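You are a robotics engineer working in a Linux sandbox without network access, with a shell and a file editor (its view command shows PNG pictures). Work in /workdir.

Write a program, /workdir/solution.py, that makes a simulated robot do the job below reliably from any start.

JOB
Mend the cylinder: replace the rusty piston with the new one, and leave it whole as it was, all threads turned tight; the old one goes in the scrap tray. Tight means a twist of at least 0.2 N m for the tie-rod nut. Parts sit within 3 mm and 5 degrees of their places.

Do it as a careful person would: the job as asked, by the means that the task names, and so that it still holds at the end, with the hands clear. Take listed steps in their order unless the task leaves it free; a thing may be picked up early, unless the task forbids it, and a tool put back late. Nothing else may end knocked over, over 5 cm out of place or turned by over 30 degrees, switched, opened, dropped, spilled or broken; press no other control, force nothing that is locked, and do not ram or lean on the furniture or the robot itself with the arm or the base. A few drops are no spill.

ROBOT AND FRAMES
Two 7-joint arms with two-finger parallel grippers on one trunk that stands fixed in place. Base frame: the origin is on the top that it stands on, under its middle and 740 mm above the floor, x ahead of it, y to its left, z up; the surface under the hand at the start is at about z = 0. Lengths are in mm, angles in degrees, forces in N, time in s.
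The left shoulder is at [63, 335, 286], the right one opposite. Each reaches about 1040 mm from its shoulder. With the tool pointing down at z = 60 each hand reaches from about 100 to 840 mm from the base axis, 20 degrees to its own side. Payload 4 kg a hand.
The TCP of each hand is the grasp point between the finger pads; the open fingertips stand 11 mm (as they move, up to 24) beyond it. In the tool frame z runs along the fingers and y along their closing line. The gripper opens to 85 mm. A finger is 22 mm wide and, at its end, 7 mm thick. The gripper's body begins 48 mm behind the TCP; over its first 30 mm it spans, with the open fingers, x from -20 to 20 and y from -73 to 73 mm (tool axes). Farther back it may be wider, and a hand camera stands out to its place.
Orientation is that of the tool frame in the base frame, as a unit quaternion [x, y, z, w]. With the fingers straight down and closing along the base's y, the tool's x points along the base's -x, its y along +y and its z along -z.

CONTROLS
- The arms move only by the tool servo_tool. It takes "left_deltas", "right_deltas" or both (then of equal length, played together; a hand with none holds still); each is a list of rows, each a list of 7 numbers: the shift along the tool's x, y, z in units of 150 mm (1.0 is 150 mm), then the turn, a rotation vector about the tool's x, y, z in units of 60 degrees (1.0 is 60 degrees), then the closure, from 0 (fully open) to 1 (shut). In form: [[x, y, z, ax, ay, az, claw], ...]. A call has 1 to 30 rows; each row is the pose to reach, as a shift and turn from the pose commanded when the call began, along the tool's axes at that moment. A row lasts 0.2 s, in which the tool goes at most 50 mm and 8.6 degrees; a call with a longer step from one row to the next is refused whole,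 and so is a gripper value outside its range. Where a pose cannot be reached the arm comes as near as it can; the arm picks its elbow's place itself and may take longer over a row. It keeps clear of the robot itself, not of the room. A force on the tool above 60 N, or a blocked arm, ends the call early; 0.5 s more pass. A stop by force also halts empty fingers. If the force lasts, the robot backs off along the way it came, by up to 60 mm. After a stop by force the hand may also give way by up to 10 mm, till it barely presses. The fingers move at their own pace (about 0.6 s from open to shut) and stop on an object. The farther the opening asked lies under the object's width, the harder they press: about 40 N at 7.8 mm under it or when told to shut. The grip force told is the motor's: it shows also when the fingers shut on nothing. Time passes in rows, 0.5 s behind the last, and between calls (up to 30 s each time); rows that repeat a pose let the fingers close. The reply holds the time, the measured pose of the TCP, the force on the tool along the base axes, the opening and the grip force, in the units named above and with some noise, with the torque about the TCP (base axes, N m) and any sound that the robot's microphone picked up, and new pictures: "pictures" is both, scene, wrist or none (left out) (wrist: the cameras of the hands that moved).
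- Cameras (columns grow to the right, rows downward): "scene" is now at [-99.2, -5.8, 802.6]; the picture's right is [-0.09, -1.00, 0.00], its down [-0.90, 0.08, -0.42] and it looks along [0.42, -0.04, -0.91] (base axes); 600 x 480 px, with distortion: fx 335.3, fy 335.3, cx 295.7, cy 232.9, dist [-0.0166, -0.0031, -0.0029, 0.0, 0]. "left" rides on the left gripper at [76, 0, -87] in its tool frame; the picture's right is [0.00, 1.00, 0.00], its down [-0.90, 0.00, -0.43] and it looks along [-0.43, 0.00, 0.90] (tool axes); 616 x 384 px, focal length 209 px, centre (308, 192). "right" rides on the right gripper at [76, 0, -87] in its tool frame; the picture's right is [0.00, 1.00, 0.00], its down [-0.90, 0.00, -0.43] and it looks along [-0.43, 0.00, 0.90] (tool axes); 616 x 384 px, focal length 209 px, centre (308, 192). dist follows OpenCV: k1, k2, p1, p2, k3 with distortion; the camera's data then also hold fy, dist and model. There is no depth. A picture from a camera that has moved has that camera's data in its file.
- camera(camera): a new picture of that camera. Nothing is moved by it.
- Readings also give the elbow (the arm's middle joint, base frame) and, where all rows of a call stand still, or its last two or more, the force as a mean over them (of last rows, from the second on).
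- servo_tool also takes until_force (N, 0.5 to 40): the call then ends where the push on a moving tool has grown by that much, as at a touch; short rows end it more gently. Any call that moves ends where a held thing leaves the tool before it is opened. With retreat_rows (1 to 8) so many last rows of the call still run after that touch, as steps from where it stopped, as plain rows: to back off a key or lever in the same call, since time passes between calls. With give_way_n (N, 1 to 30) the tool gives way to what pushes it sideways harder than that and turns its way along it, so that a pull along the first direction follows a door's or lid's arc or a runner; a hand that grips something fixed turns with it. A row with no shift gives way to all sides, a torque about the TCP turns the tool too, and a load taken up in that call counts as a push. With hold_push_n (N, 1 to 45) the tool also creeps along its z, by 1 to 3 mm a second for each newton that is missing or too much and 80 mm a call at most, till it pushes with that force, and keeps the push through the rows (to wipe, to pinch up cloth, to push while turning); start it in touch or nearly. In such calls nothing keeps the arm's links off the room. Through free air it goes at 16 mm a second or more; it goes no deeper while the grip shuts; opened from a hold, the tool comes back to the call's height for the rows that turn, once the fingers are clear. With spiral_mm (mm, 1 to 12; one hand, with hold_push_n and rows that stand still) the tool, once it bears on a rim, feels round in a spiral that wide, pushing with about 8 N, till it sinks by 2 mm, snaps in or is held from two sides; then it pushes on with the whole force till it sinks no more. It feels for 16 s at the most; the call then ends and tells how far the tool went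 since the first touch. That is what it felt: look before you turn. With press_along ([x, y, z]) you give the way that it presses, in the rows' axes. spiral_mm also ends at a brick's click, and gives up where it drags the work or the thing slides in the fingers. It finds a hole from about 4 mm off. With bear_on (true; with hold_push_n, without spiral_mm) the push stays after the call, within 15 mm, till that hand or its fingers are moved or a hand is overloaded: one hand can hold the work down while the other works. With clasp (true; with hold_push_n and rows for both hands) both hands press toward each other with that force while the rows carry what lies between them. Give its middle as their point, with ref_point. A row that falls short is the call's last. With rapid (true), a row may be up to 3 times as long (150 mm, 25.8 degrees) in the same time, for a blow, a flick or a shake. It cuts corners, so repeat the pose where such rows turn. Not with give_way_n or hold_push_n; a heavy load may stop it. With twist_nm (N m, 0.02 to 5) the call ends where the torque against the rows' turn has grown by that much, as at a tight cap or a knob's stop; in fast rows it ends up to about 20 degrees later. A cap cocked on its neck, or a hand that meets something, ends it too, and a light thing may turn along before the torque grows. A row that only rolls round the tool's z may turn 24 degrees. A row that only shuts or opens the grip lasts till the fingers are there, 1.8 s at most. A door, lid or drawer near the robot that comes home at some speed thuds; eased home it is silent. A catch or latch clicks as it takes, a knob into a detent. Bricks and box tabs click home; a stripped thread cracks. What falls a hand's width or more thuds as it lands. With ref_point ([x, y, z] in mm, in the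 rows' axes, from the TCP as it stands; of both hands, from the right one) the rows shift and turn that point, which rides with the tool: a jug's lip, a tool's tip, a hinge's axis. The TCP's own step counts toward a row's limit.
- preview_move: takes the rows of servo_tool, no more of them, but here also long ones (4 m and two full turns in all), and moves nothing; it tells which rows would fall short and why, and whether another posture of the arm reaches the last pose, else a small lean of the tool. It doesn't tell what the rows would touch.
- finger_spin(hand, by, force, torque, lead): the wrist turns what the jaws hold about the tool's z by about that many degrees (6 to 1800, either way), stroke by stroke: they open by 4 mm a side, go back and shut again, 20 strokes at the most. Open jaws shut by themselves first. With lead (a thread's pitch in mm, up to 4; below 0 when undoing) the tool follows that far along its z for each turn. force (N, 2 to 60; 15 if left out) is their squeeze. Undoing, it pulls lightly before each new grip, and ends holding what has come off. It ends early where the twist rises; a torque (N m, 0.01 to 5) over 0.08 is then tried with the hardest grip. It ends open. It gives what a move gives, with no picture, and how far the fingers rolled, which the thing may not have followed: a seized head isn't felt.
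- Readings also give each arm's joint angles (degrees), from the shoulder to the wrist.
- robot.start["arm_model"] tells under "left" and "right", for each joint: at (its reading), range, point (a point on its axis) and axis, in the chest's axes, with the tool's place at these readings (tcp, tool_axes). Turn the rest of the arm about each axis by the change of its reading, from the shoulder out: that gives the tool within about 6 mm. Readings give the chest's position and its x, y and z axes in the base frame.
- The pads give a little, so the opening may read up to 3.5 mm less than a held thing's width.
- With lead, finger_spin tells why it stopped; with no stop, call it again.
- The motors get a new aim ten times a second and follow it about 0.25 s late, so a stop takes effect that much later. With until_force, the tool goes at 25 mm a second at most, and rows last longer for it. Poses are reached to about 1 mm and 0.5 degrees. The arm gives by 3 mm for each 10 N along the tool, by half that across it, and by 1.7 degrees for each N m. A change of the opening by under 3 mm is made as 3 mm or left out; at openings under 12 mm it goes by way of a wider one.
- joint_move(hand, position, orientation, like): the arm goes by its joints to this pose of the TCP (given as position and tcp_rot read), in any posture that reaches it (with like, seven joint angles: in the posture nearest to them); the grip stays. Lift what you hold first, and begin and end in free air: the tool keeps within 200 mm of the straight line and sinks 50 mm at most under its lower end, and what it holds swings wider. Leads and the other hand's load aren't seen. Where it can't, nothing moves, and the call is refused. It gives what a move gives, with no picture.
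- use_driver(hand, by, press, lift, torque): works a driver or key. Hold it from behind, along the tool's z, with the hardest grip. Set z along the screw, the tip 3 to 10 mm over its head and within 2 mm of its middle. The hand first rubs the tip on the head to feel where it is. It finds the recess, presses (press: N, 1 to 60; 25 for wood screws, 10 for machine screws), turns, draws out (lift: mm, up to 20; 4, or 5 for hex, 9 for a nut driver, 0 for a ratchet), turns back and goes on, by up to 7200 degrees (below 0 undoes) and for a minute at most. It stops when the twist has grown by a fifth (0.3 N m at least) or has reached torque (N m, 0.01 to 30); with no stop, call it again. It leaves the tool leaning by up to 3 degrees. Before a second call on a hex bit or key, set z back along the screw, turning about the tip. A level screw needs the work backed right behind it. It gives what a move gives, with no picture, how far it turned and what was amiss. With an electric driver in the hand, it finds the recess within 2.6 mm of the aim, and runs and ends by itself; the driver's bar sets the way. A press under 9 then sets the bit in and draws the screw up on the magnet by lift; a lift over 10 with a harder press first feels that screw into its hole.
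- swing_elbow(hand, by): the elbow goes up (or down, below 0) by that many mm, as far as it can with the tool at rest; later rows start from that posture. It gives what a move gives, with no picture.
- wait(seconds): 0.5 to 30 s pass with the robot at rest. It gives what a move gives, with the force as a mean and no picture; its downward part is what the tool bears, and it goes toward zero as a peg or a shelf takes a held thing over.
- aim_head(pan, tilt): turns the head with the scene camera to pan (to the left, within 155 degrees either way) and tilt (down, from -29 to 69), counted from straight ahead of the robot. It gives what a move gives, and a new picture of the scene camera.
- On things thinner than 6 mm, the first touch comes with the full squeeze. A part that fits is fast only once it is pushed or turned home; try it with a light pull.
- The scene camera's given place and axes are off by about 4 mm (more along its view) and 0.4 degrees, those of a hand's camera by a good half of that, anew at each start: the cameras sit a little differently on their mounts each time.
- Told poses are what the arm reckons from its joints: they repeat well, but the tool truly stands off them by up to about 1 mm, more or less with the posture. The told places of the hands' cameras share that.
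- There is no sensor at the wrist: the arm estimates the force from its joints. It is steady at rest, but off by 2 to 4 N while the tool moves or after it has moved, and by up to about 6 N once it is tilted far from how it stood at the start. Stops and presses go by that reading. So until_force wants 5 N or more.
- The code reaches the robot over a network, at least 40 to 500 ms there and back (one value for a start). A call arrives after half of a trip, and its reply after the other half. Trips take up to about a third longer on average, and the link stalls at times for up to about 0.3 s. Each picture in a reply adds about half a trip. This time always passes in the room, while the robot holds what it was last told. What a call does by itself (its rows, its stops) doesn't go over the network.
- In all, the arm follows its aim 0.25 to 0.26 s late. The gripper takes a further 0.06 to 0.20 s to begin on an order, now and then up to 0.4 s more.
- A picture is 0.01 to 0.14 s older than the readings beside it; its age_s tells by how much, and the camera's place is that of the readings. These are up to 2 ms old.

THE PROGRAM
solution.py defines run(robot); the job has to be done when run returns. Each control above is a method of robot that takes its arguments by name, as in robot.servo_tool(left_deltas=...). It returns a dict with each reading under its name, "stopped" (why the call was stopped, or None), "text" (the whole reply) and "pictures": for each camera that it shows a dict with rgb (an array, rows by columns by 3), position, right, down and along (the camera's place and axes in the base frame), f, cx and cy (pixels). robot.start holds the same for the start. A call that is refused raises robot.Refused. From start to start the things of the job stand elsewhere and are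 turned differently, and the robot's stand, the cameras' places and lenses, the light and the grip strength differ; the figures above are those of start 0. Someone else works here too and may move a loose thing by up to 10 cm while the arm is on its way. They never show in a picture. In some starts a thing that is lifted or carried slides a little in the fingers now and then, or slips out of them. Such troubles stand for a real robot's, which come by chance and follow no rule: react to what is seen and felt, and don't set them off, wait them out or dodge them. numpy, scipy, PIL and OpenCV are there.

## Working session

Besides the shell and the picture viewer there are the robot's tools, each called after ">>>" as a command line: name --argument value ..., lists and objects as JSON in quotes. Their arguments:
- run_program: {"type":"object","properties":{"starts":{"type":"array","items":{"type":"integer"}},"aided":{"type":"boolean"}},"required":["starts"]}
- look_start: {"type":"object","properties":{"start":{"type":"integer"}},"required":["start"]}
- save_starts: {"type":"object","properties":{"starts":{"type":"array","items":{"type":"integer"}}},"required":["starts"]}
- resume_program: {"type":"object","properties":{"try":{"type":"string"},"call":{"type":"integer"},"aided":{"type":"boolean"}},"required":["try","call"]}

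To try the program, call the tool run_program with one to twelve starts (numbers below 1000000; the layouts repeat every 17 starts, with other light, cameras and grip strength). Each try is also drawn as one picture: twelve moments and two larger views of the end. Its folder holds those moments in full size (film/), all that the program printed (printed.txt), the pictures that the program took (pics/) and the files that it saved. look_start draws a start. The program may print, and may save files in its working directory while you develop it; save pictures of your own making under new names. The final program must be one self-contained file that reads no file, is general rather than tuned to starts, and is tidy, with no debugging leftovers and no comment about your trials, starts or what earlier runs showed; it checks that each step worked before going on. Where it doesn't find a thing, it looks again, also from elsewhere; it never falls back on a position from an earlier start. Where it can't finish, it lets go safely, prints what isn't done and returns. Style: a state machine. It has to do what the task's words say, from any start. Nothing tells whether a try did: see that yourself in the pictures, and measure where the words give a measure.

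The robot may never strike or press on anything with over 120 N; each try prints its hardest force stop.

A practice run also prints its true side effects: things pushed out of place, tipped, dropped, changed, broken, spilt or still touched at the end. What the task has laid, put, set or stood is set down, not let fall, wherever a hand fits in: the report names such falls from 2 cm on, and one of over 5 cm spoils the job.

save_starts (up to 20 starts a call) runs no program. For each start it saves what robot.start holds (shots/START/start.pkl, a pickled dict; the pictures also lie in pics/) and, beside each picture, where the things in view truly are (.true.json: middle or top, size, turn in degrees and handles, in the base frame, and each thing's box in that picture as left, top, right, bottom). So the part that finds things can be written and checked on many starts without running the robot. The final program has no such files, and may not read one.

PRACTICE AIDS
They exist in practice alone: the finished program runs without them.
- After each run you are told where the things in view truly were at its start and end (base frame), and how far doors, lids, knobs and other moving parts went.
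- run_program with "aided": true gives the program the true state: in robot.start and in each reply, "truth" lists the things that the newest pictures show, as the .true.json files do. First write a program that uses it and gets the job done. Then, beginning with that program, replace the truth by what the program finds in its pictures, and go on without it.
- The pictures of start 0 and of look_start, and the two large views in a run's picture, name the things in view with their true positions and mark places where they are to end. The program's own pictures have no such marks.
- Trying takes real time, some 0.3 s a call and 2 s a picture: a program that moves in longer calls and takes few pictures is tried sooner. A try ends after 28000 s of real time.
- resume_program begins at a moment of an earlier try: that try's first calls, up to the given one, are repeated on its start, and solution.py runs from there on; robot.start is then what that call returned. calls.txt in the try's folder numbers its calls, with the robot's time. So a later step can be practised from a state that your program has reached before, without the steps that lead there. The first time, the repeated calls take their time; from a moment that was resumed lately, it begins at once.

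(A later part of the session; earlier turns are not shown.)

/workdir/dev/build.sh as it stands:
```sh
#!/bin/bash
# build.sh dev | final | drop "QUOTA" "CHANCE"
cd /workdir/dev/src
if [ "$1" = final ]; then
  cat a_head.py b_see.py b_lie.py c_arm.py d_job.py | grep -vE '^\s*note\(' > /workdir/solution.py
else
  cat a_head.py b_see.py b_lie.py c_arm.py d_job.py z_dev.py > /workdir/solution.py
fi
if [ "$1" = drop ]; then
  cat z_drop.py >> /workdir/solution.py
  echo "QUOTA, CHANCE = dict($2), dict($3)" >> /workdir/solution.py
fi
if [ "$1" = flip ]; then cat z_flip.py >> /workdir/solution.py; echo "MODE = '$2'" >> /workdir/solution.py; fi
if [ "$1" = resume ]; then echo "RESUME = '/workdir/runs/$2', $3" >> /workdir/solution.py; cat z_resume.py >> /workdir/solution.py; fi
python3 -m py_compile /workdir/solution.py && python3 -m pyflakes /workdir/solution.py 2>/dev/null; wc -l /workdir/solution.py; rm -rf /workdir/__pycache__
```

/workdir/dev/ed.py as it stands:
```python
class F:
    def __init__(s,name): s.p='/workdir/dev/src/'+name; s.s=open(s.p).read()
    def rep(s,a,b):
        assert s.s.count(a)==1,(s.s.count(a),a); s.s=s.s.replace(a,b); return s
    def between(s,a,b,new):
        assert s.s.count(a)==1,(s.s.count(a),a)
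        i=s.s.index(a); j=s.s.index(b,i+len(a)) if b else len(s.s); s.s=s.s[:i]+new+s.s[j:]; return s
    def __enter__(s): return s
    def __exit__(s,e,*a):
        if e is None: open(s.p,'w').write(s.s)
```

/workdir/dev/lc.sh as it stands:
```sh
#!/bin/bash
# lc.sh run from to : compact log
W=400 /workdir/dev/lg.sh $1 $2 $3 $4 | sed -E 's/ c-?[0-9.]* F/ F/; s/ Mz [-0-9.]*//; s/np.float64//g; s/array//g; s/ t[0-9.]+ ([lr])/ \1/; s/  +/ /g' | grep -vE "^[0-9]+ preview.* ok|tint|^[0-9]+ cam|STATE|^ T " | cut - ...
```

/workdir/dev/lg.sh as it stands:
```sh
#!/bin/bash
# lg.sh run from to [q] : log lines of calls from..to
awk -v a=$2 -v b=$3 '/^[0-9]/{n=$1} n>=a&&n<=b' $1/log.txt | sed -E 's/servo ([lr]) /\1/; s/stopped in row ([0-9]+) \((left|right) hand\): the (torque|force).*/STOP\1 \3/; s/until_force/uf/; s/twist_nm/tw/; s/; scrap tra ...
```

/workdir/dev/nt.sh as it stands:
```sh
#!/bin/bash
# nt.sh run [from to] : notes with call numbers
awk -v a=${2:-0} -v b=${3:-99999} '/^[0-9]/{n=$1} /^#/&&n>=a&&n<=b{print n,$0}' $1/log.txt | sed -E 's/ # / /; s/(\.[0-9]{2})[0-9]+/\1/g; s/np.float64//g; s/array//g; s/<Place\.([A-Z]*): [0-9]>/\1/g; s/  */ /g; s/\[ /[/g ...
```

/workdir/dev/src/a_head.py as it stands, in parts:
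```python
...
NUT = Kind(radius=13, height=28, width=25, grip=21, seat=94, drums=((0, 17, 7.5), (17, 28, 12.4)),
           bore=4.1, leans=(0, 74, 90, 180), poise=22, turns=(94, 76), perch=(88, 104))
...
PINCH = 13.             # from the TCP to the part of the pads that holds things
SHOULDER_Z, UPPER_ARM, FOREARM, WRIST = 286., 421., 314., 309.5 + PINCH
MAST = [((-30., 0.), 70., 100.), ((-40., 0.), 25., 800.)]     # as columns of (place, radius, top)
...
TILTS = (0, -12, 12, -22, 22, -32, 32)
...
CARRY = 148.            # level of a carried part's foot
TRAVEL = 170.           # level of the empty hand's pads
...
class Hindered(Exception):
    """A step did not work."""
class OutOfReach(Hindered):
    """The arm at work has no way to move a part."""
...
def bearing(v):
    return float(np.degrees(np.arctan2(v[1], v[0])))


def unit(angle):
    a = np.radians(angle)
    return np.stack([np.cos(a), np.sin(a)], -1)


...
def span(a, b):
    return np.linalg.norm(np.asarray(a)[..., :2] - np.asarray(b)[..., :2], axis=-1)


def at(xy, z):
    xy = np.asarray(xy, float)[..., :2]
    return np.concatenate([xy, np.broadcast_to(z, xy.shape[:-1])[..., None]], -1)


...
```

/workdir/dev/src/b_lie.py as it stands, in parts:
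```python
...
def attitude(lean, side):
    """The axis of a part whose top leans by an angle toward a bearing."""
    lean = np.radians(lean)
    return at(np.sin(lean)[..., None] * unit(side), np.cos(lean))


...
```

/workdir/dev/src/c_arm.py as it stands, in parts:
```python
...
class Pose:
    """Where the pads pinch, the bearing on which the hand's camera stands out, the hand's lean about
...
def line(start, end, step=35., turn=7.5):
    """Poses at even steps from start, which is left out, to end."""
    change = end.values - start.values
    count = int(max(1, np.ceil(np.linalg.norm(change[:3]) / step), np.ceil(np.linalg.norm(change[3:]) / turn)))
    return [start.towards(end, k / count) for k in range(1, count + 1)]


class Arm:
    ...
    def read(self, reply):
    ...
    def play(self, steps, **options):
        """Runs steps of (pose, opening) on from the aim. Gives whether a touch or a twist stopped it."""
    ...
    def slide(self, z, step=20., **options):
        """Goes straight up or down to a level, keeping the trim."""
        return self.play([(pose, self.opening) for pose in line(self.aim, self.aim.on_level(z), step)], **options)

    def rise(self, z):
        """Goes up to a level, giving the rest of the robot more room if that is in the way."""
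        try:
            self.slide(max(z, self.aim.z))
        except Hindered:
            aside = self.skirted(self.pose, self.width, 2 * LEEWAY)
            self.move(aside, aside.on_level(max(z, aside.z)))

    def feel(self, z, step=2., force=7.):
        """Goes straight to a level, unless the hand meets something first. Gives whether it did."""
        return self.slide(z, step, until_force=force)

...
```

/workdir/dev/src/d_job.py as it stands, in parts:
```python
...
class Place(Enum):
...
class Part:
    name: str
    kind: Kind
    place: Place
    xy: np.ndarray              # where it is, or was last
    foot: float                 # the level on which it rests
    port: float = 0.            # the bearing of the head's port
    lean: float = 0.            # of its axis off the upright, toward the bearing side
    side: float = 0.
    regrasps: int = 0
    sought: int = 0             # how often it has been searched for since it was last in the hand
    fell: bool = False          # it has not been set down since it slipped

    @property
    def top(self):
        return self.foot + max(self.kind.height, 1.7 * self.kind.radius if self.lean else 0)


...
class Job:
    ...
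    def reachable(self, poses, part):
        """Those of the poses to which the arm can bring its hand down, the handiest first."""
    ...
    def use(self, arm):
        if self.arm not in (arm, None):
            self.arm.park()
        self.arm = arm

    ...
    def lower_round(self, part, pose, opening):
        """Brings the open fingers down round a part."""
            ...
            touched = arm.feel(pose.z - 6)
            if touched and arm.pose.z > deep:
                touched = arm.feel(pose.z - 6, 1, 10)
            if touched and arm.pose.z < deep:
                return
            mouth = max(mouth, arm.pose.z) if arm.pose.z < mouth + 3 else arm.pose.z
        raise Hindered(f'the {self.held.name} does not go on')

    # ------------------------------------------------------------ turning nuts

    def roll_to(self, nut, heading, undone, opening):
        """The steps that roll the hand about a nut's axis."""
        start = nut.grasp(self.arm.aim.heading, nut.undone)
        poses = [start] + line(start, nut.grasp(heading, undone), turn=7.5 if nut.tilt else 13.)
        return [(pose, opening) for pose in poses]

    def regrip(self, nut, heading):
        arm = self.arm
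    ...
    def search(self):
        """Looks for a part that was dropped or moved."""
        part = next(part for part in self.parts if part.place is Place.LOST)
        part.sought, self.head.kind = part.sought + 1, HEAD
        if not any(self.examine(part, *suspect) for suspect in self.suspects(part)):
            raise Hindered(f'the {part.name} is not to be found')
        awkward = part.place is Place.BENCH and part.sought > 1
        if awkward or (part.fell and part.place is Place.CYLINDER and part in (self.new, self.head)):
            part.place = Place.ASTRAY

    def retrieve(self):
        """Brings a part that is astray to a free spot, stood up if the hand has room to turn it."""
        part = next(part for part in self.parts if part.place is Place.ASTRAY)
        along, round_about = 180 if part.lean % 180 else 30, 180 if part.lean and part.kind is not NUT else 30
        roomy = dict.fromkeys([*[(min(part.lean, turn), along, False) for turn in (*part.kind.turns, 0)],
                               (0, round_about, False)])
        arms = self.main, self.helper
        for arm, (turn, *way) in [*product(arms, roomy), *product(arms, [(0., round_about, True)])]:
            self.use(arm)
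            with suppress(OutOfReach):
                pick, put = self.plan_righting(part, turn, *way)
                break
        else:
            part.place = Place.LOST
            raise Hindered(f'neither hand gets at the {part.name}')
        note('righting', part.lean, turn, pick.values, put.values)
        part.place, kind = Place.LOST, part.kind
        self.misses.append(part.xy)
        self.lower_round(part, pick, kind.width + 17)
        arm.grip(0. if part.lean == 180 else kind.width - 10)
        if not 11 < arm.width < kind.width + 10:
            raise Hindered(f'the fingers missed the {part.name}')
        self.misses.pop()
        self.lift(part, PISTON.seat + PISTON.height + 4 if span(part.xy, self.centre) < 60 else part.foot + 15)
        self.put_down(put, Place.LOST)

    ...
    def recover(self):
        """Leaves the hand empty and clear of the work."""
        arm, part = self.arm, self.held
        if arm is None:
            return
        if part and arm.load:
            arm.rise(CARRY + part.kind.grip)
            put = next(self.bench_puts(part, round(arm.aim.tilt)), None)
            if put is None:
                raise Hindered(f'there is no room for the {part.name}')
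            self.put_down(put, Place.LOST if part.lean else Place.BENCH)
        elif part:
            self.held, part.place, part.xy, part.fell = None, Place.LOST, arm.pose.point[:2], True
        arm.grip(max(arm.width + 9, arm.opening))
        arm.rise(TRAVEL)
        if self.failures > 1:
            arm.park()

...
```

```bash
cd /workdir; W=130 dev/nt.sh runs/032_start223 330 | grep -vE "tint|tight|STATE FIT_NUT" | head -48; n=$(grep -B1 "falls short" runs/032_start223/log.txt | head -1 | cut -d' ' -f1); W=260 dev/lg.sh runs/032_start223 $((n-12)) $((n+6)) q | grep -v tint | grep -v "^  T"
```

```text
343 STATE SCRAP_PISTON
352 tray depth 75.45
358 STATE FIT_PISTON
373 hold [[0.34 -0.67]]
382 STATE FIT_HEAD
408 hold [[1.53 0.94] [1.7 -1.12]]
428 hold [[-0.49 0.46]]
514 hold [[-0.81 0.17]]
631 hold [[2.52 0.66]]
631 PRINT _fit_nut_logged: the nut has slid in the fingers
654 hold [[-2.72 0.77]]
654 PRINT _fit_nut_logged: the nut has slid in the fingers
681 hold [[-0.9 0.7]]
764 PRINT _fit_nut_logged: the part has slipped out of the fingers
766 STATE SEARCH
775 examine [158.43 78.68] 3 []
775 astray 0.5 [180.06 66.7 1.06] ((74.23), -54.70)
775 STATE RETRIEVE
777 righting 74.24 74.24 [184.5 60.42 18.06 -54.7 -22 0 ] [242.21 90.89 21 107.31 52.24 0 ]
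788 STATE SEARCH
798 examine [241.75 90.72] 3 [(([240.74, 95.1 ]), 0.0, 0.0, BENCH), (([240.17, 94.65]), 0.0, 0.0, BENCH), (([240.89, 94.4 ]), 0.0,
814 hold [[-1.56 0.36]]
818 PRINT _fit_nut_logged: the arm falls short
820 PRINT recover: stopped in row 1 (left hand): the force on the tool passed its limit at 60 N (the readings are from after the s
821 PRINT recover: the part has slipped out of the fingers
826 STATE SEARCH
835 examine [176.57 181.41] 3 [(([176.86, 179.5 ]), 0.0, 102.0, CYLINDER), (([177.69, 179.57]), 0.0, 102.0, CYLINDER), (([177.38, 
897 yaws 54.0 142.0 169.0 160.0
978 yaws 54.0 140.0 166.0 160.0
978 STATE INSPECT
982 spun 54.0 140.0 166.0 160.0
991 examine [174.55 -101.37] 3 [(([175.03, -101.82]), 0.0, 4.0, TRAY), (([174.44, -102.51]), 0.0, 4.0, TRAY), (([175.4 , -102.03])
994 nuts [(0.36), (0.36), (0.43), (0.26)]
994 port -0.11
997 PRINT The cylinder is mended.
806 t1887.6 l n=1 o=45 p 241.7 95.5 53.3 h27.4 t-11.9 c-0.5 F -2.5 3 0 Mz 0.32 w 44.9 0.1 q 175 -42 119 131 45 35 -115  
807 t1888.4 l n=1 o=45 p 242 94.5 53.6 h27.4 t-11.5 c-0 F -2.2 1.1 0.3 Mz 0.17 w 44.9 0.1 q 175 -42 120 131 45 35 -116  
808 t1889.2 l n=1 o=45 p 241.6 94.6 52.5 h27.4 t-12 c0.1 F -1.6 0.6 -0.6 Mz 0.12 w 44.9 0 q 175 -43 120 131 45 36 -115  
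809 t1891.2 luf=9 n=7 o=45 p 241.7 95.3 20.4 h27.4 t-12 c0.1 F -2.4 1.5 -0.9 Mz 0.18 w 44.9 0.1 q 175 -52 117 132 61 38 -129  
810 t1892.6 l n=2 o=15 p 241.5 95.3 20.4 h27.3 t-12 c0.2 F -2.2 1.8 -0.8 Mz 0.17 w 25.2 34.6 q 175 -52 117 132 61 38 -129  
811 t1893.8 luf=20 n=3 o=15 p 241.5 94.9 35.7 h27.4 t-12 c0.1 F -2.9 1.7 -1.2 Mz 0.07 w 25.2 33.9 q 173 -51 114 131 57 40 -127  
812 t1895.9 l n=7 o=15 p 241.3 95.5 169.4 h27.4 t-12 c0.1 F -0.6 0.7 -2.4 Mz -0.11 w 24.8 33.4 q 159 -41 89 122 34 61 -115  
813 t1897.3 l n=4 o=15 p 177.1 180 168.1 h27.8 t-12.2 c-0.2 F -1.6 0.8 -0.8 Mz 0.06 w 24.8 33.8 q 138 -39 70 138 29 58 -116  
814 cam left
# hold [[-1.56  0.36]]
815 t1898.5 l n=2 o=15 p 176.6 179.6 129.5 h27.8 t-12.2 c-0.1 F -1.4 3.1 -0.6 Mz 0.3 w 24.8 33.1 q 144 -39 81 142 36 49 -118  
816 t1899.3 l n=1 o=15 p 178 179.8 129.2 h28.3 t-12.2 c-0.1 F -0.2 2.3 0.1 Mz 0.16 w 24.8 34 q 144 -39 81 142 36 49 -118  
817 t1901.2 luf=7 n=7 o=15 p 177.8 180.3 122.2 h28.2 t-12.2 c-0.1 F -0.6 2.6 0.4 Mz 0.33 w 24.8 32.8 q 145 -39 83 143 37 47 -119 STOP6 force
818 t1905.1 l n=23 o=15 p 177.3 178.9 121.8 h-75.6 t-12.3 c0.3 F -3.4 3.3 3.2 Mz -0.08 w 24.8 33.2 q 175 -39 92 136 42 64 -38  left hand out of reach, approached as far as the arm can: row 16 (row 16: joint 1 at its end (1 is at the shoulder); short by 2 mm an
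# PRINT _fit_nut_logged: the arm falls short
819 t1906.3 l n=3 o=15 p 176.8 180.9 136.2 h-75.5 t-12.1 c0.5 F -1.9 2.6 7 Mz -0.06 w 24.5 34 q 173 -37 88 135 39 66 -36 STOP3 force
820 t1907.3 l n=1 o=15 p 176.7 181.1 139.1 h-75.3 t-12.2 c0.3 F -1.9 1.4 0.5 Mz -0.04 w 24.5 32.9 q 172 -37 87 135 38 66 -36 STOP1 force
# PRINT recover: STOP1 force
821 t1908.6 l n=2 o=15 p 176.6 181.4 168.5 h-75.4 t-11.9 c0.2 F -1 2.5 1.3 Mz -0.02 w 15.1 0.1 q 166 -35 80 132 33 71 -32 stopped in row 2 (left hand): the held t stops so far: 2, the hardest at 60 N
# PRINT recover: the part has slipped out of the fingers
822 t1909.8 l n=2 o=24 p 176.6 181.6 168.4 h-75.4 t-11.9 c0.2 F -0.9 2.5 1 Mz 0.01 w 24 0 q 166 -35 80 132 33 71 -32  stops so far: 2, the hardest at 60 N
823 t1910.7 l n=1 o=24 p 176.2 181.4 170 h-75.4 t-11.9 c0.2 F -1.2 3.4 0.7 Mz 0.1 w 24 0.1 q 166 -35 80 132 33 71 -32  stops so far: 2, the hardest at 60 N
824 preview l  n=10 o=85 ok
```

```bash
cd /workdir; cat > /tmp/e.py <<'E'
exec(open('/workdir/dev/ed.py').read())
with F('a_head.py') as f:
    f.rep("SHOULDER_Z, UPPER_ARM","TIPS = 11.              # and from there to the tips of the shut fingers\nSHOULDER_Z, UPPER_ARM")
with F('d_job.py') as f:
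    f.rep("""    regrasps: int = 0
""","""    regrasps: int = 0
    retrievals: int = 0
""")
    f.rep("""            raise Hindered(f'the {part.name} is not to be found')
""","""            self.misses.clear()
            raise Hindered(f'the {part.name} is not to be found')
""")
    f.rep("""        along, round_about = 180 if""","""        part.retrievals += 1
        if part.kind is NUT and span(part.xy, self.centre) < 75 and part.retrievals % 2 == 0:
            return self.nudge(part)
        along, round_about = 180 if""")
    f.rep("self.lower_round(part, pick, kind.width + 17)","self.lower_round(part, pick, kind.width + (10 if part.foot > 50 else 17))")
    f.rep("""    # ------------------------------------------------------------ turning nuts
""","""    def nudge(self, nut):
        \"\"\"Draws a nut that has lodged on the cylinder outward, with the tips of the shut fingers on it.\"\"\"
        self.use(self.main)
        arm, out, nut.place = self.arm, bearing(nut.xy - self.centre), Place.LOST
        crown = at(nut.xy + (NUT.poise - NUT.height / 2) * attitude(nut.lean, nut.side)[:2], nut.top + TIPS + 4)
        poses = [Pose(crown, out + heading, tilt) for tilt in TILTS for heading in range(-540, 541, 180)]
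        pose = next(self.reachable(poses, nut), None)
        if pose is None:
            raise OutOfReach(nut)
        self.lower_round(nut, pose, 0.)
        if not arm.feel(pose.z - 14):
            raise Hindered('the fingers missed the nut')
        drawn = replace(arm.aim, point=arm.aim.point + at(20 * unit(out), 0))
        arm.play([(step, 0.) for step in line(arm.aim, drawn, 4)], until_force=20)
        arm.slide(TRAVEL)

    # ------------------------------------------------------------ turning nuts
""")
    f.rep("""        if part and arm.load:
            arm.rise(""","""        if arm.load and span(arm.pose.point, self.centre) < 60 and arm.feel(max(arm.aim.z, CARRY), 5, 20):
            arm.load = None
        if arm.load:
            arm.rise(""")
E
python3 /tmp/e.py; ls runs/032_start220/*.pkl | head -3; dev/build.sh resume 032_start220 118
```

```text
runs/032_start220/job_118.pkl
runs/032_start220/job_137.pkl
runs/032_start220/job_155.pkl
1888 /workdir/solution.py
```

>>> resume_program --try "runs/032_start220" --call 118 --aided true

```text
start 220: the program ran to its end; ended at 481 s after 80 calls; force stops 0; side effects: none; picture: runs/033_start220/film.png
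truly, at the start (base frame, mm): new piston middle [266.0, -208.0, 50.0], turned -2.0 degrees; cylinder head middle [247.0, -11.0, 92.0], turned -90.0 degrees; tie-rod nut middle [223.0, 20.0, 108.0], turned -90.0 degrees; tie-rod nut middle [223.0, -42.0, 108.0], turned -90.0 degrees; tie-rod nut middle [285.0, 20.0, 108.0], turned -90.0 degrees; tie-rod nut middle [285.0, -42.0, 108.0], turned -90.0 degrees; rusty piston middle [254.0, -11.0, 80.0], turned -90.0 degrees; scrap tray top [237.0, 244.0, 4.0], turned -109.0 degrees; stock carton middle [599.0, 306.0, 45.0], turned -91.0 degrees; cylinder leaflet middle [553.0, -12.0, 133.0], turned -89.0 degrees; black solenoid middle [369.0, -271.0, 16.0], turned -93.0 degrees; stock carton middle [599.0, 486.0, 60.0], turned -90.0 degrees; stock carton middle [599.0, -328.0, 50.0], turned -90.0 degrees; green solenoid middle [389.0, -391.0, 16.0], turned -99.0 degrees; scrap tray middle [237.0, 244.0, 15.0], turned -109.0 degrees
truly, at the end (base frame, mm): new piston middle [266.0, -208.0, 50.0], turned -2.0 degrees; cylinder head middle [247.0, -11.0, 92.0], turned -90.0 degrees; tie-rod nut middle [223.0, 20.0, 108.0], turned -90.0 degrees; tie-rod nut middle [226.0, -9.0, 106.0], turned -3.0 degrees; tie-rod nut middle [374.0, 61.0, 14.0], turned -127.0 degrees; tie-rod nut middle [285.0, -42.0, 108.0], turned -90.0 degrees; rusty piston middle [254.0, -11.0, 80.0], turned -90.0 degrees; scrap tray top [237.0, 244.0, 4.0], turned -109.0 degrees; green solenoid middle [389.0, -391.0, 16.0], turned -99.0 degrees
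retrieve: the fingers met something on the way to the nut
retrieve: the fingers missed the nut
retrieve: the fingers met something on the way to the nut
retrieve: the fingers missed the nut
Not done: SEARCH
```

```bash
cd /workdir; r=$(ls -d runs/* | tail -1); W=150 dev/nt.sh $r | grep -v tint; W=150 dev/lc.sh $r 146 160;  grep -h " T .*nut" $r/log.txt | grep -o "nut [^;]*" | grep -v " t0" | uniq
```

```text
 STATE SURVEY
 STATE SEARCH
128 examine [222.4 -42.4] 3 []
128 astray 0.58 [225.18 -9.88 94.53] ((89.97), 87.83)
128 STATE RETRIEVE
130 righting 89.97 89.97 [225.48 -1.88 111.53 87.84 -32 0 ] [-10.6 168.69 21 178.06 57.97 0 ]
132 PRINT retrieve: the fingers met something on the way to the nut
134 STATE SEARCH
143 examine [225.18 -9.88] 3 []
143 astray 0.45 [225.67 -9.78 93.51] ((89.93), 87.05)
143 STATE RETRIEVE
147 PRINT retrieve: the fingers missed the nut
152 STATE SEARCH
161 examine [225.67 -9.78] 3 []
161 astray 0.43 [226.31 -10 94.04] ((90.24), 85.58)
161 STATE RETRIEVE
163 righting 90.25 90.25 [226.92 -2.03 111.04 85.59 -32 0 ] [-10.6 168.69 21 178.06 58.25 0 ]
165 PRINT retrieve: the fingers met something on the way to the nut
170 STATE SEARCH
179 examine [226.31 -10 ] 3 []
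179 astray 0.36 [226.65 -9.96 93.92] ((91.10), 87.77)
188 examine [226.65 -9.96] 3 []
188 astray 0.36 [225.79 -10 94.25] ((90.58), 87.48)
188 STATE RETRIEVE
193 PRINT retrieve: the fingers missed the nut
198 PRINT Not done: SEARCH
146 ruf=9 n=2 o=66 p 226 -3 136.6 h-3.4 t0.2 F 0.4 0.1 0.2 w 66.3 0.2 
147 ruf=7 n=7 o=66 p 226.2 -0.3 125.4 h-3.3 t0.2 F 0.9 -1.5 5.7 w 66.7 1.6 
# PRINT retrieve: the fingers missed the nut
148 r n=2 o=76 p 226.2 -0.3 125.1 h-3.3 t0.2 F 1.3 -2.5 1.4 w 76.3 0.1 
149 r n=3 o=76 p 226.5 -2.2 170.9 h-3.3 t0.2 F 0.3 1 -2.9 w 76.3 0.1 
151 r n=25 o=85 p 281.2 -539.1 390.4 h0.2 t0.1 F 1.5 0.2 -0.4 w 85.2 0 
152 t376.9 joint r p 281.2 -539.2 390.5 h0.2 t-0.1 F -0.1 -0.5 0.8 w 85.2 0 
154 r n=27 o=66 p 226.4 -9.6 169.4 h-37.4 t0.1 F 0.3 -1.9 1 w 66.3 0 
157 r n=16 o=66 p 225.8 -9.9 170.5 h62.9 t0.1 F 2.7 -1 -1.7 w 66.3 0.1 
160 r n=16 o=66 p 225.7 -9.7 170.2 h162.4 t0.3 F 0.3 -1.3 -0.8 w 66.3 0.1 
nut 226,-9,106 y-3.0 t90
```

```bash
cd /workdir; wc -l dev/src/*; cat dev/build.sh; cat dev/src/a_head.py dev/src/c_arm.py
```

```text
  119 dev/src/a_head.py
  148 dev/src/b_lie.py
  333 dev/src/b_see.py
  260 dev/src/c_arm.py
  851 dev/src/d_job.py
  172 dev/src/z_dev.py
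   36 dev/src/z_drop.py
   42 dev/src/z_flip.py
    4 dev/src/z_resume.py
 1965 total
#!/bin/bash
# build.sh dev | final | drop "QUOTA" "CHANCE"
cd /workdir/dev/src
if [ "$1" = final ]; then
  cat a_head.py b_see.py b_lie.py c_arm.py d_job.py | grep -vE '^\s*note\(' > /workdir/solution.py
else
  cat a_head.py b_see.py b_lie.py c_arm.py d_job.py z_dev.py > /workdir/solution.py
fi
if [ "$1" = drop ]; then
  cat z_drop.py >> /workdir/solution.py
  echo "QUOTA, CHANCE = dict($2), dict($3)" >> /workdir/solution.py
fi
if [ "$1" = flip ]; then cat z_flip.py >> /workdir/solution.py; echo "MODE = '$2'" >> /workdir/solution.py; fi
if [ "$1" = resume ]; then echo "RESUME = '/workdir/runs/$2', $3" >> /workdir/solution.py; cat z_resume.py >> /workdir/solution.py; fi
python3 -m py_compile /workdir/solution.py && python3 -m pyflakes /workdir/solution.py 2>/dev/null; wc -l /workdir/solution.py; rm -rf /workdir/__pycache__
"""Mends an air cylinder: takes off the four nuts and the head, puts the rusty piston in the scrap
tray, fits the new one, and puts the head and the nuts back.

Lengths are in mm and angles in degrees, in the robot's base frame; the bench top is z = 0.
"""
from contextlib import suppress
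from dataclasses import dataclass, replace
from enum import Enum, auto
from functools import cache
from itertools import combinations, product

import cv2
import numpy as np
from scipy import ndimage
from scipy.optimize import least_squares
from scipy.spatial.transform import Rotation


@dataclass(frozen=True)
class Kind:
    """The measures of a part; heights count from its foot."""
    radius: float       # of its outline from above
    height: float
    width: float        # where it is gripped
    grip: float         # height at which it is gripped
    seat: float         # z of its foot when it is fitted
    drums: tuple        # its round sections, as (from, to, radius)
    bore: float         # radius of the hole through them
    leans: tuple        # angles off the upright at which it tends to come to rest
    poise: float        # height at which it is gripped to be stood up again
    turns: tuple        # by which the hand can stand it up, the best first
    perch: tuple        # the levels between which it can lodge on the cylinder


NUT = Kind(radius=13, height=28, width=25, grip=21, seat=94, drums=((0, 17, 7.5), (17, 28, 12.4)),
           bore=4.1, leans=(0, 74, 90, 180), poise=22, turns=(94, 76), perch=(88, 104))
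HEAD = Kind(radius=60, height=36, width=32, grip=31.5, seat=74, drums=((4, 20, 42), (20, 36, 16)),
            bore=8.3, leans=(0, 25, 90, 180), poise=37, turns=(94,), perch=(74, 134))
PISTON = Kind(radius=31, height=100, width=16, grip=67, seat=30, drums=((0, 24, 30.5), (24, 100, 8)),
              bore=0, leans=(0, 85, 107), poise=50, turns=(94, 76), perch=(30, 80))
# The head when it is upside down: it is taken by its port, and swings down from there as it is lifted.
PORT = Kind(radius=50, height=84, width=16, grip=99, seat=0, drums=((0, 84, 28),),
            bore=0, leans=(90,), poise=99, turns=(60, 40), perch=())
NUT_BORE, NUT_RIM = 4.1, 12.3
PLATE_Z, PORT_Z, HOLE, GLAND = 20., 12., 4.5, 16.
DISC_Z, DISC = 24., 30.3
ROD_SPACING, ROD_TOP, PITCH = 62., 104., 1.25
TRAY_FLOOR, TRAY_RIM = 4., 30.

PINCH = 13.             # from the TCP to the part of the pads that holds things
TIPS = 11.              # and from there to the tips of the shut fingers
SHOULDER_Z, UPPER_ARM, FOREARM, WRIST = 286., 421., 314., 309.5 + PINCH
MAST = [((-30., 0.), 70., 100.), ((-40., 0.), 25., 800.)]     # as columns of (place, radius, top)
LEEWAY = 12.            # between a hand and the rest of the robot
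TILTS = (0, -12, 12, -22, 22, -32, 32)
STEEP_TILTS = (-38, 45, 62)     # for standing a part up
ROLLS = (0, -40, 40, -80, 80, -120, 120, -160, 160)
CARRY = 148.            # level of a carried part's foot
TRAVEL = 170.           # level of the empty hand's pads
PARKED = np.array([280., 540., 390.])   # place of the left hand when it is out of the way
WIDE = 66.              # opening with which the hand's camera looks round
TALLEST = 280.          # of the things on the bench
THREAD = 2200.          # turn of a nut from its seat to the end of the thread
SEATED = 60.            # turn off its seat within which a nut may already be tight
TIGHT = .3              # N m that a nut has to withstand: more than is asked, as the reading is noisy
MOST_STEPS, MOST_FAILURES = 150, 10


class Hindered(Exception):
    """A step did not work."""


class OutOfReach(Hindered):
    """The arm at work has no way to move a part."""

    def __init__(self, part):
        super().__init__(f'the {part.name} is out of reach')
        self.part = part


class Dropped(Exception):
    """The part has left the fingers."""


def wrap(angle, period=360.):
    return (angle + period / 2) % period - period / 2


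def bearing(v):
    return float(np.degrees(np.arctan2(v[1], v[0])))


def unit(angle):
    a = np.radians(angle)
    return np.stack([np.cos(a), np.sin(a)], -1)


def turned(v, angle):
    return v[0] * unit(angle) + v[1] * unit(angle + 90)


def span(a, b):
    return np.linalg.norm(np.asarray(a)[..., :2] - np.asarray(b)[..., :2], axis=-1)


def at(xy, z):
    xy = np.asarray(xy, float)[..., :2]
    return np.concatenate([xy, np.broadcast_to(z, xy.shape[:-1])[..., None]], -1)


def patch(centre, half, pitch):
    steps = np.arange(-half, half + 1, pitch)
    return np.asarray(centre)[:2] + np.stack(np.meshgrid(steps, steps), -1).reshape(-1, 2)


def corners(centre, turn):
    """The places of the four tie rods, crosswise."""
    return np.asarray(centre)[:2] + ROD_SPACING / np.sqrt(2) * unit(turn + np.array([45, 225, 135, 315]))


# ---------------------------------------------------------------- the arms

FLIP = np.diag([1., -1., -1.])


@dataclass(frozen=True)
class Pose:
    """Where the pads pinch, the bearing on which the hand's camera stands out, the hand's lean about
    its closing line (the camera rises with it) and that line's cant off the level."""
    point: np.ndarray
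    heading: float
    tilt: float = 0.
    cant: float = 0.

    @property
    def axes(self):
        return Rotation.from_euler('ZXY', [self.heading, self.cant, -self.tilt], degrees=True).as_matrix() @ FLIP

    @property
    def tcp(self):
        return self.point - PINCH * self.axes[:, 2]

    @property
    def z(self):
        return float(self.point[2])

    @property
    def values(self):
        return np.r_[self.point, self.heading, self.tilt, self.cant]

    def on_level(self, z):
        return replace(self, point=at(self.point, z))

    def raised(self, by):
        return self.on_level(self.z + by)

    def towards(self, other, share):
        values = self.values + share * (other.values - self.values)
        return Pose(values[:3], *values[3:])

    def hand_balls(self, opening):
        """Centres and radii of balls that hold the fingers, the camera and the wrist."""
        half = opening / 2
        balls = [(76, 0, -95, 25), (51, 0, -120, 46), (0, 0, -92, 56), *[(0, 0, -z, 48) for z in range(140, 330, 45)]]
        for side in (-1, 1):
            balls += [(0, side * (half + 2), 13, 11), (0, side * (half + 5), -12, 14),
                      (0, side * (half / 2 + 27), -45, 22)]
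        balls = np.array(balls, float)
        return self.tcp + balls[:, :3] @ self.axes.T, balls[:, 3]

    def gaps(self, opening, columns):
        """The distances from the hand to upright columns of (place, radius, top)."""
        centres, radii = self.hand_balls(opening)
        return np.array([(np.hypot((span(centres, xy) - radius).clip(0), (centres[:, 2] - top).clip(0)) - radii).min()
                         for xy, radius, top in columns])


def line(start, end, step=35., turn=7.5):
    """Poses at even steps from start, which is left out, to end."""
    change = end.values - start.values
    count = int(max(1, np.ceil(np.linalg.norm(change[:3]) / step), np.ceil(np.linalg.norm(change[3:]) / turn)))
    return [start.towards(end, k / count) for k in range(1, count + 1)]


class Arm:
    """One arm. pose is where it is measured to be, aim where it was last told to be."""

    def __init__(self, robot, name):
        self.robot, self.name = robot, name
        self.side = 1 if name == 'left' else -1
        self.base = np.array(robot.start['arm_model'][name]['point'][0][:2], float)
        other = self.base * (1, -1)
        self.body = [(self.base, 60., 310.), (other, 60., 310.), (other, 42., 700.), *MAST]
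        self.mount, self.glare, self.load = np.zeros(6), 0., None
        self.read(robot.start)
        self.aim, self.opening = self.pose, min(self.width, 85.)
        self.camera = (robot.start['pictures'][name]['position'] - self.pose.tcp) @ self.pose.axes

    def read(self, reply):
        axes = Rotation.from_quat(reply[self.name + '_tcp_rot']).as_matrix()
        point = np.array(reply[self.name + '_position'], float) + PINCH * axes[:, 2]
        heading, cant, lean = Rotation.from_matrix(axes @ FLIP).as_euler('ZXY', degrees=True)
        self.joints = reply[self.name + '_joint angles']
        expected = self.azimuth(point) - self.side * self.joints[6]
        self.pose = Pose(point, expected + wrap(heading - expected), -lean, cant)
        self.width = reply[self.name + '_grip_width']

    def azimuth(self, point):
        return bearing(np.asarray(point)[:2] - self.base)

    def rolled(self, point, roll=0., tilt=0.):
        """The pose at a point with the wrist so far from the middle of its range."""
        return Pose(np.array(point, float), self.azimuth(point) + roll, tilt)

    def roll_of(self, pose):
        return pose.heading - self.azimuth(pose.point)

    def shoulder_to_wrist(self, pose):
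        return pose.point - WRIST * pose.axes[:, 2] - at(self.base, SHOULDER_Z)

    def reaches(self, pose, opening=45., leeway=LEEWAY):
        return (254 < np.linalg.norm(self.shoulder_to_wrist(pose)) < 720
                and pose.gaps(opening, self.body).min() > leeway)

    def reaches_down(self, pose, top, opening, leeway=LEEWAY):
        """Whether the hand can come straight down to a pose from a level."""
        return abs(self.roll_of(pose)) <= 185 and all(self.reaches(pose.on_level(z), opening, leeway)
                                                      for z in np.linspace(pose.z, top, 3))

    def skirted(self, pose, opening, leeway=LEEWAY):
        """The pose, moved sideways until the hand is clear of the rest of the robot."""
        for _ in range(8):
            gaps = pose.gaps(opening, self.body)
            if gaps.min() > leeway - .5:
                break
            away = unit(bearing(pose.point[:2] - self.body[gaps.argmin()][0]))
            pose = replace(pose, point=pose.point + at(away * (leeway - gaps.min()), 0))
        return pose

    def arc(self, start, end, opening, step, turn):
        """Poses from start to end on a way that swings round the arm's base and skirts the robot."""
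        def polar(pose):
            return np.array([span(pose.point, self.base), self.azimuth(pose.point), *pose.values[2:]])

        a, b = polar(start), polar(end)
        out, swing, rise = (b - a)[:3]
        length = np.linalg.norm([out, np.radians(swing) * max(a[0], b[0]), rise])
        count = int(max(1, np.ceil(length / step), np.ceil(np.linalg.norm((b - a)[3:]) / turn)))
        poses = [Pose(at(self.base + radius * unit(azimuth), z), *angles)
                 for radius, azimuth, z, *angles in np.linspace(a, b, count + 1)[1:-1]]
        if span(start.point, end.point) > 20 or abs(b[3] - a[3]) > 20:
            poses = [self.skirted(pose, opening) for pose in poses]
        return [pose for before, after in zip([start] + poses, poses + [end])
                for pose in line(before, after, 1.3 * step, 1.01 * turn)]

    def rows(self, origin, steps):
        tcp, axes, rows, before = origin.tcp, origin.axes, [], np.zeros(3)
        for pose, opening in steps:
            turn = Rotation.from_matrix(axes.T @ pose.axes).as_rotvec(degrees=True)
            other_way = turn * (1 - 360 / max(np.linalg.norm(turn), 1e-6))
            before = turn = min(turn, other_way, key=lambda t: np.linalg.norm(t - before))
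            rows.append(np.r_[(pose.tcp - tcp) @ axes / 150, turn / 60, np.clip(1 - opening / 85, 0, 1)].tolist())
        return rows

    def route(self, goals, opening, step, turn):
        return [pose for start, goal in zip([self.pose, *goals], goals)
                for pose in self.arc(start, goal, opening, step, turn)]

    def can(self, goals, opening):
        """Whether the robot expects to get through these poses."""
        poses = self.route(goals, opening, 70, 15)
        steps = [(pose, opening) for pose in poses[::-1 - len(poses) // 31][::-1]]
        try:
            reply = self.robot.preview_move(**{self.name + '_deltas': self.rows(self.pose, steps)})
        except self.robot.Refused:
            return False
        return 'would fall short' not in reply['text']

    def play(self, steps, **options):
        """Runs steps of (pose, opening) on from the aim. Gives whether a touch or a twist stopped it."""
        for first in range(0, len(steps), 30):
            batch = steps[first:first + 30]
            reply = self.robot.servo_tool(**{self.name + '_deltas': self.rows(self.aim, batch)}, **options)
            self.read(reply)
            self.aim, self.opening = batch[-1]
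            stopped = reply['stopped']
            short = 'out of reach' in reply['text'] and np.linalg.norm(self.pose.values - self.aim.values) > 4
            if stopped or short:
                self.aim = self.pose
            if 'left the tool' in (stopped or '') or (self.load and self.width < self.load - 6):
                self.load = None
                raise Dropped('the part has slipped out of the fingers')
            if short or (stopped and not options):
                raise Hindered(stopped or 'the arm falls short')
            if stopped:
                return True
        return False

    def move(self, *goals, opening=None):
        """Goes through free air from where the hand is, by way of each goal."""
        self.aim = self.pose
        poses, opening = [self.pose], opening or self.opening
        for goal in goals:
            if np.abs(goal.values - poses[-1].values).max() > 1 or goal is goals[-1]:
                poses += self.arc(poses[-1], goal, opening, 35, 7.5) + [goal] * (goal is not goals[-1])
        self.play([(pose, opening) for pose in poses[1:]])
        if np.linalg.norm(self.pose.point - goals[-1].point) > 15:
            raise Hindered('the hand did not arrive')

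    def overhead(self, pose):
        """An upright pose above all things on the bench, as near to another as the arm gets up there."""
        reach = np.clip(span(pose.point, self.base), 320, 480)
        point = at(self.base + reach * unit(self.azimuth(pose.point)), TALLEST + 20)
        return self.skirted(Pose(point, pose.heading), 85)

    def way(self, goal, level):
        """Up to a level, across, and down to the goal. A parked hand stays high until it is near."""
        first = self.overhead(goal) if self.pose.z > PARKED[2] - 20 else self.pose.on_level(max(level, self.pose.z))
        return [first, goal.on_level(max(level, goal.z)), goal]

    def settle(self, goal, within=.6):
        """Trims the aim until the hand is measured to be at the goal."""
        for _ in range(6):
            error = np.abs(self.pose.values - goal.values)
            if np.linalg.norm(error[:2]) < within and error[2] < 1.5 and error[3:].max() < .5:
                break
            self.aim = goal.towards(self.pose, 1. if error.max() > 1.5 else .5)
            self.play([(pose, self.opening) for pose in line(self.aim, goal)])
        self.aim = goal

    def slide(self, z, step=20., **options):
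        """Goes straight up or down to a level, keeping the trim."""
        return self.play([(pose, self.opening) for pose in line(self.aim, self.aim.on_level(z), step)], **options)

    def rise(self, z):
        """Goes up to a level, giving the rest of the robot more room if that is in the way."""
        try:
            self.slide(max(z, self.aim.z))
        except Hindered:
            aside = self.skirted(self.pose, self.width, 2 * LEEWAY)
            self.move(aside, aside.on_level(max(z, aside.z)))

    def feel(self, z, step=2., force=7.):
        """Goes straight to a level, unless the hand meets something first. Gives whether it did."""
        return self.slide(z, step, until_force=force)

    def grip(self, opening):
        self.load = None
        self.play([(self.aim, opening)] * 2)

    def look(self):
        picture = self.robot.camera(camera=self.name)['pictures'][self.name]
        return View(dict(picture, position=self.pose.tcp + self.pose.axes @ self.camera),
                    self.mount, self.pose, self.width)

    def straighten(self):
        """Brings the elbow back over the line from the shoulder to the wrist, with the hand high up."""
        pose, reach = self.pose, self.shoulder_to_wrist(self.pose)
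        far = min(np.linalg.norm(reach), UPPER_ARM + FOREARM - 1)
        elbow = 180 - np.degrees(np.arccos((UPPER_ARM ** 2 + FOREARM ** 2 - far ** 2) / (2 * UPPER_ARM * FOREARM)))
        shoulder = (90 - bearing([np.hypot(*reach[:2]), reach[2]])
                    - np.degrees(np.arccos((UPPER_ARM ** 2 + far ** 2 - FOREARM ** 2) / (2 * UPPER_ARM * far))))
        like = [-self.side * bearing(reach), shoulder, 0, elbow, 0, 180 - shoulder - elbow,
                -self.side * self.roll_of(pose)]
        try:
            self.read(self.robot.joint_move(
                hand=self.name, position=[float(x) for x in pose.tcp], like=[float(x) for x in like],
                orientation=[float(x) for x in Rotation.from_matrix(pose.axes).as_quat()]))
        except self.robot.Refused:
            pass
        self.aim = self.pose

    def park(self):
        """Goes up and out to its own side, from where its camera overlooks the bench."""
        goal = Pose(PARKED * (1, self.side, 1), 0.)
        if np.abs(goal.values - self.pose.values).max() > 5:
            way = [self.pose.on_level(max(TALLEST + 20, self.pose.z)), goal]
            self.move(*(way if self.can(way, 85) else [self.overhead(self.pose), goal]), opening=85)
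            self.straighten()
```

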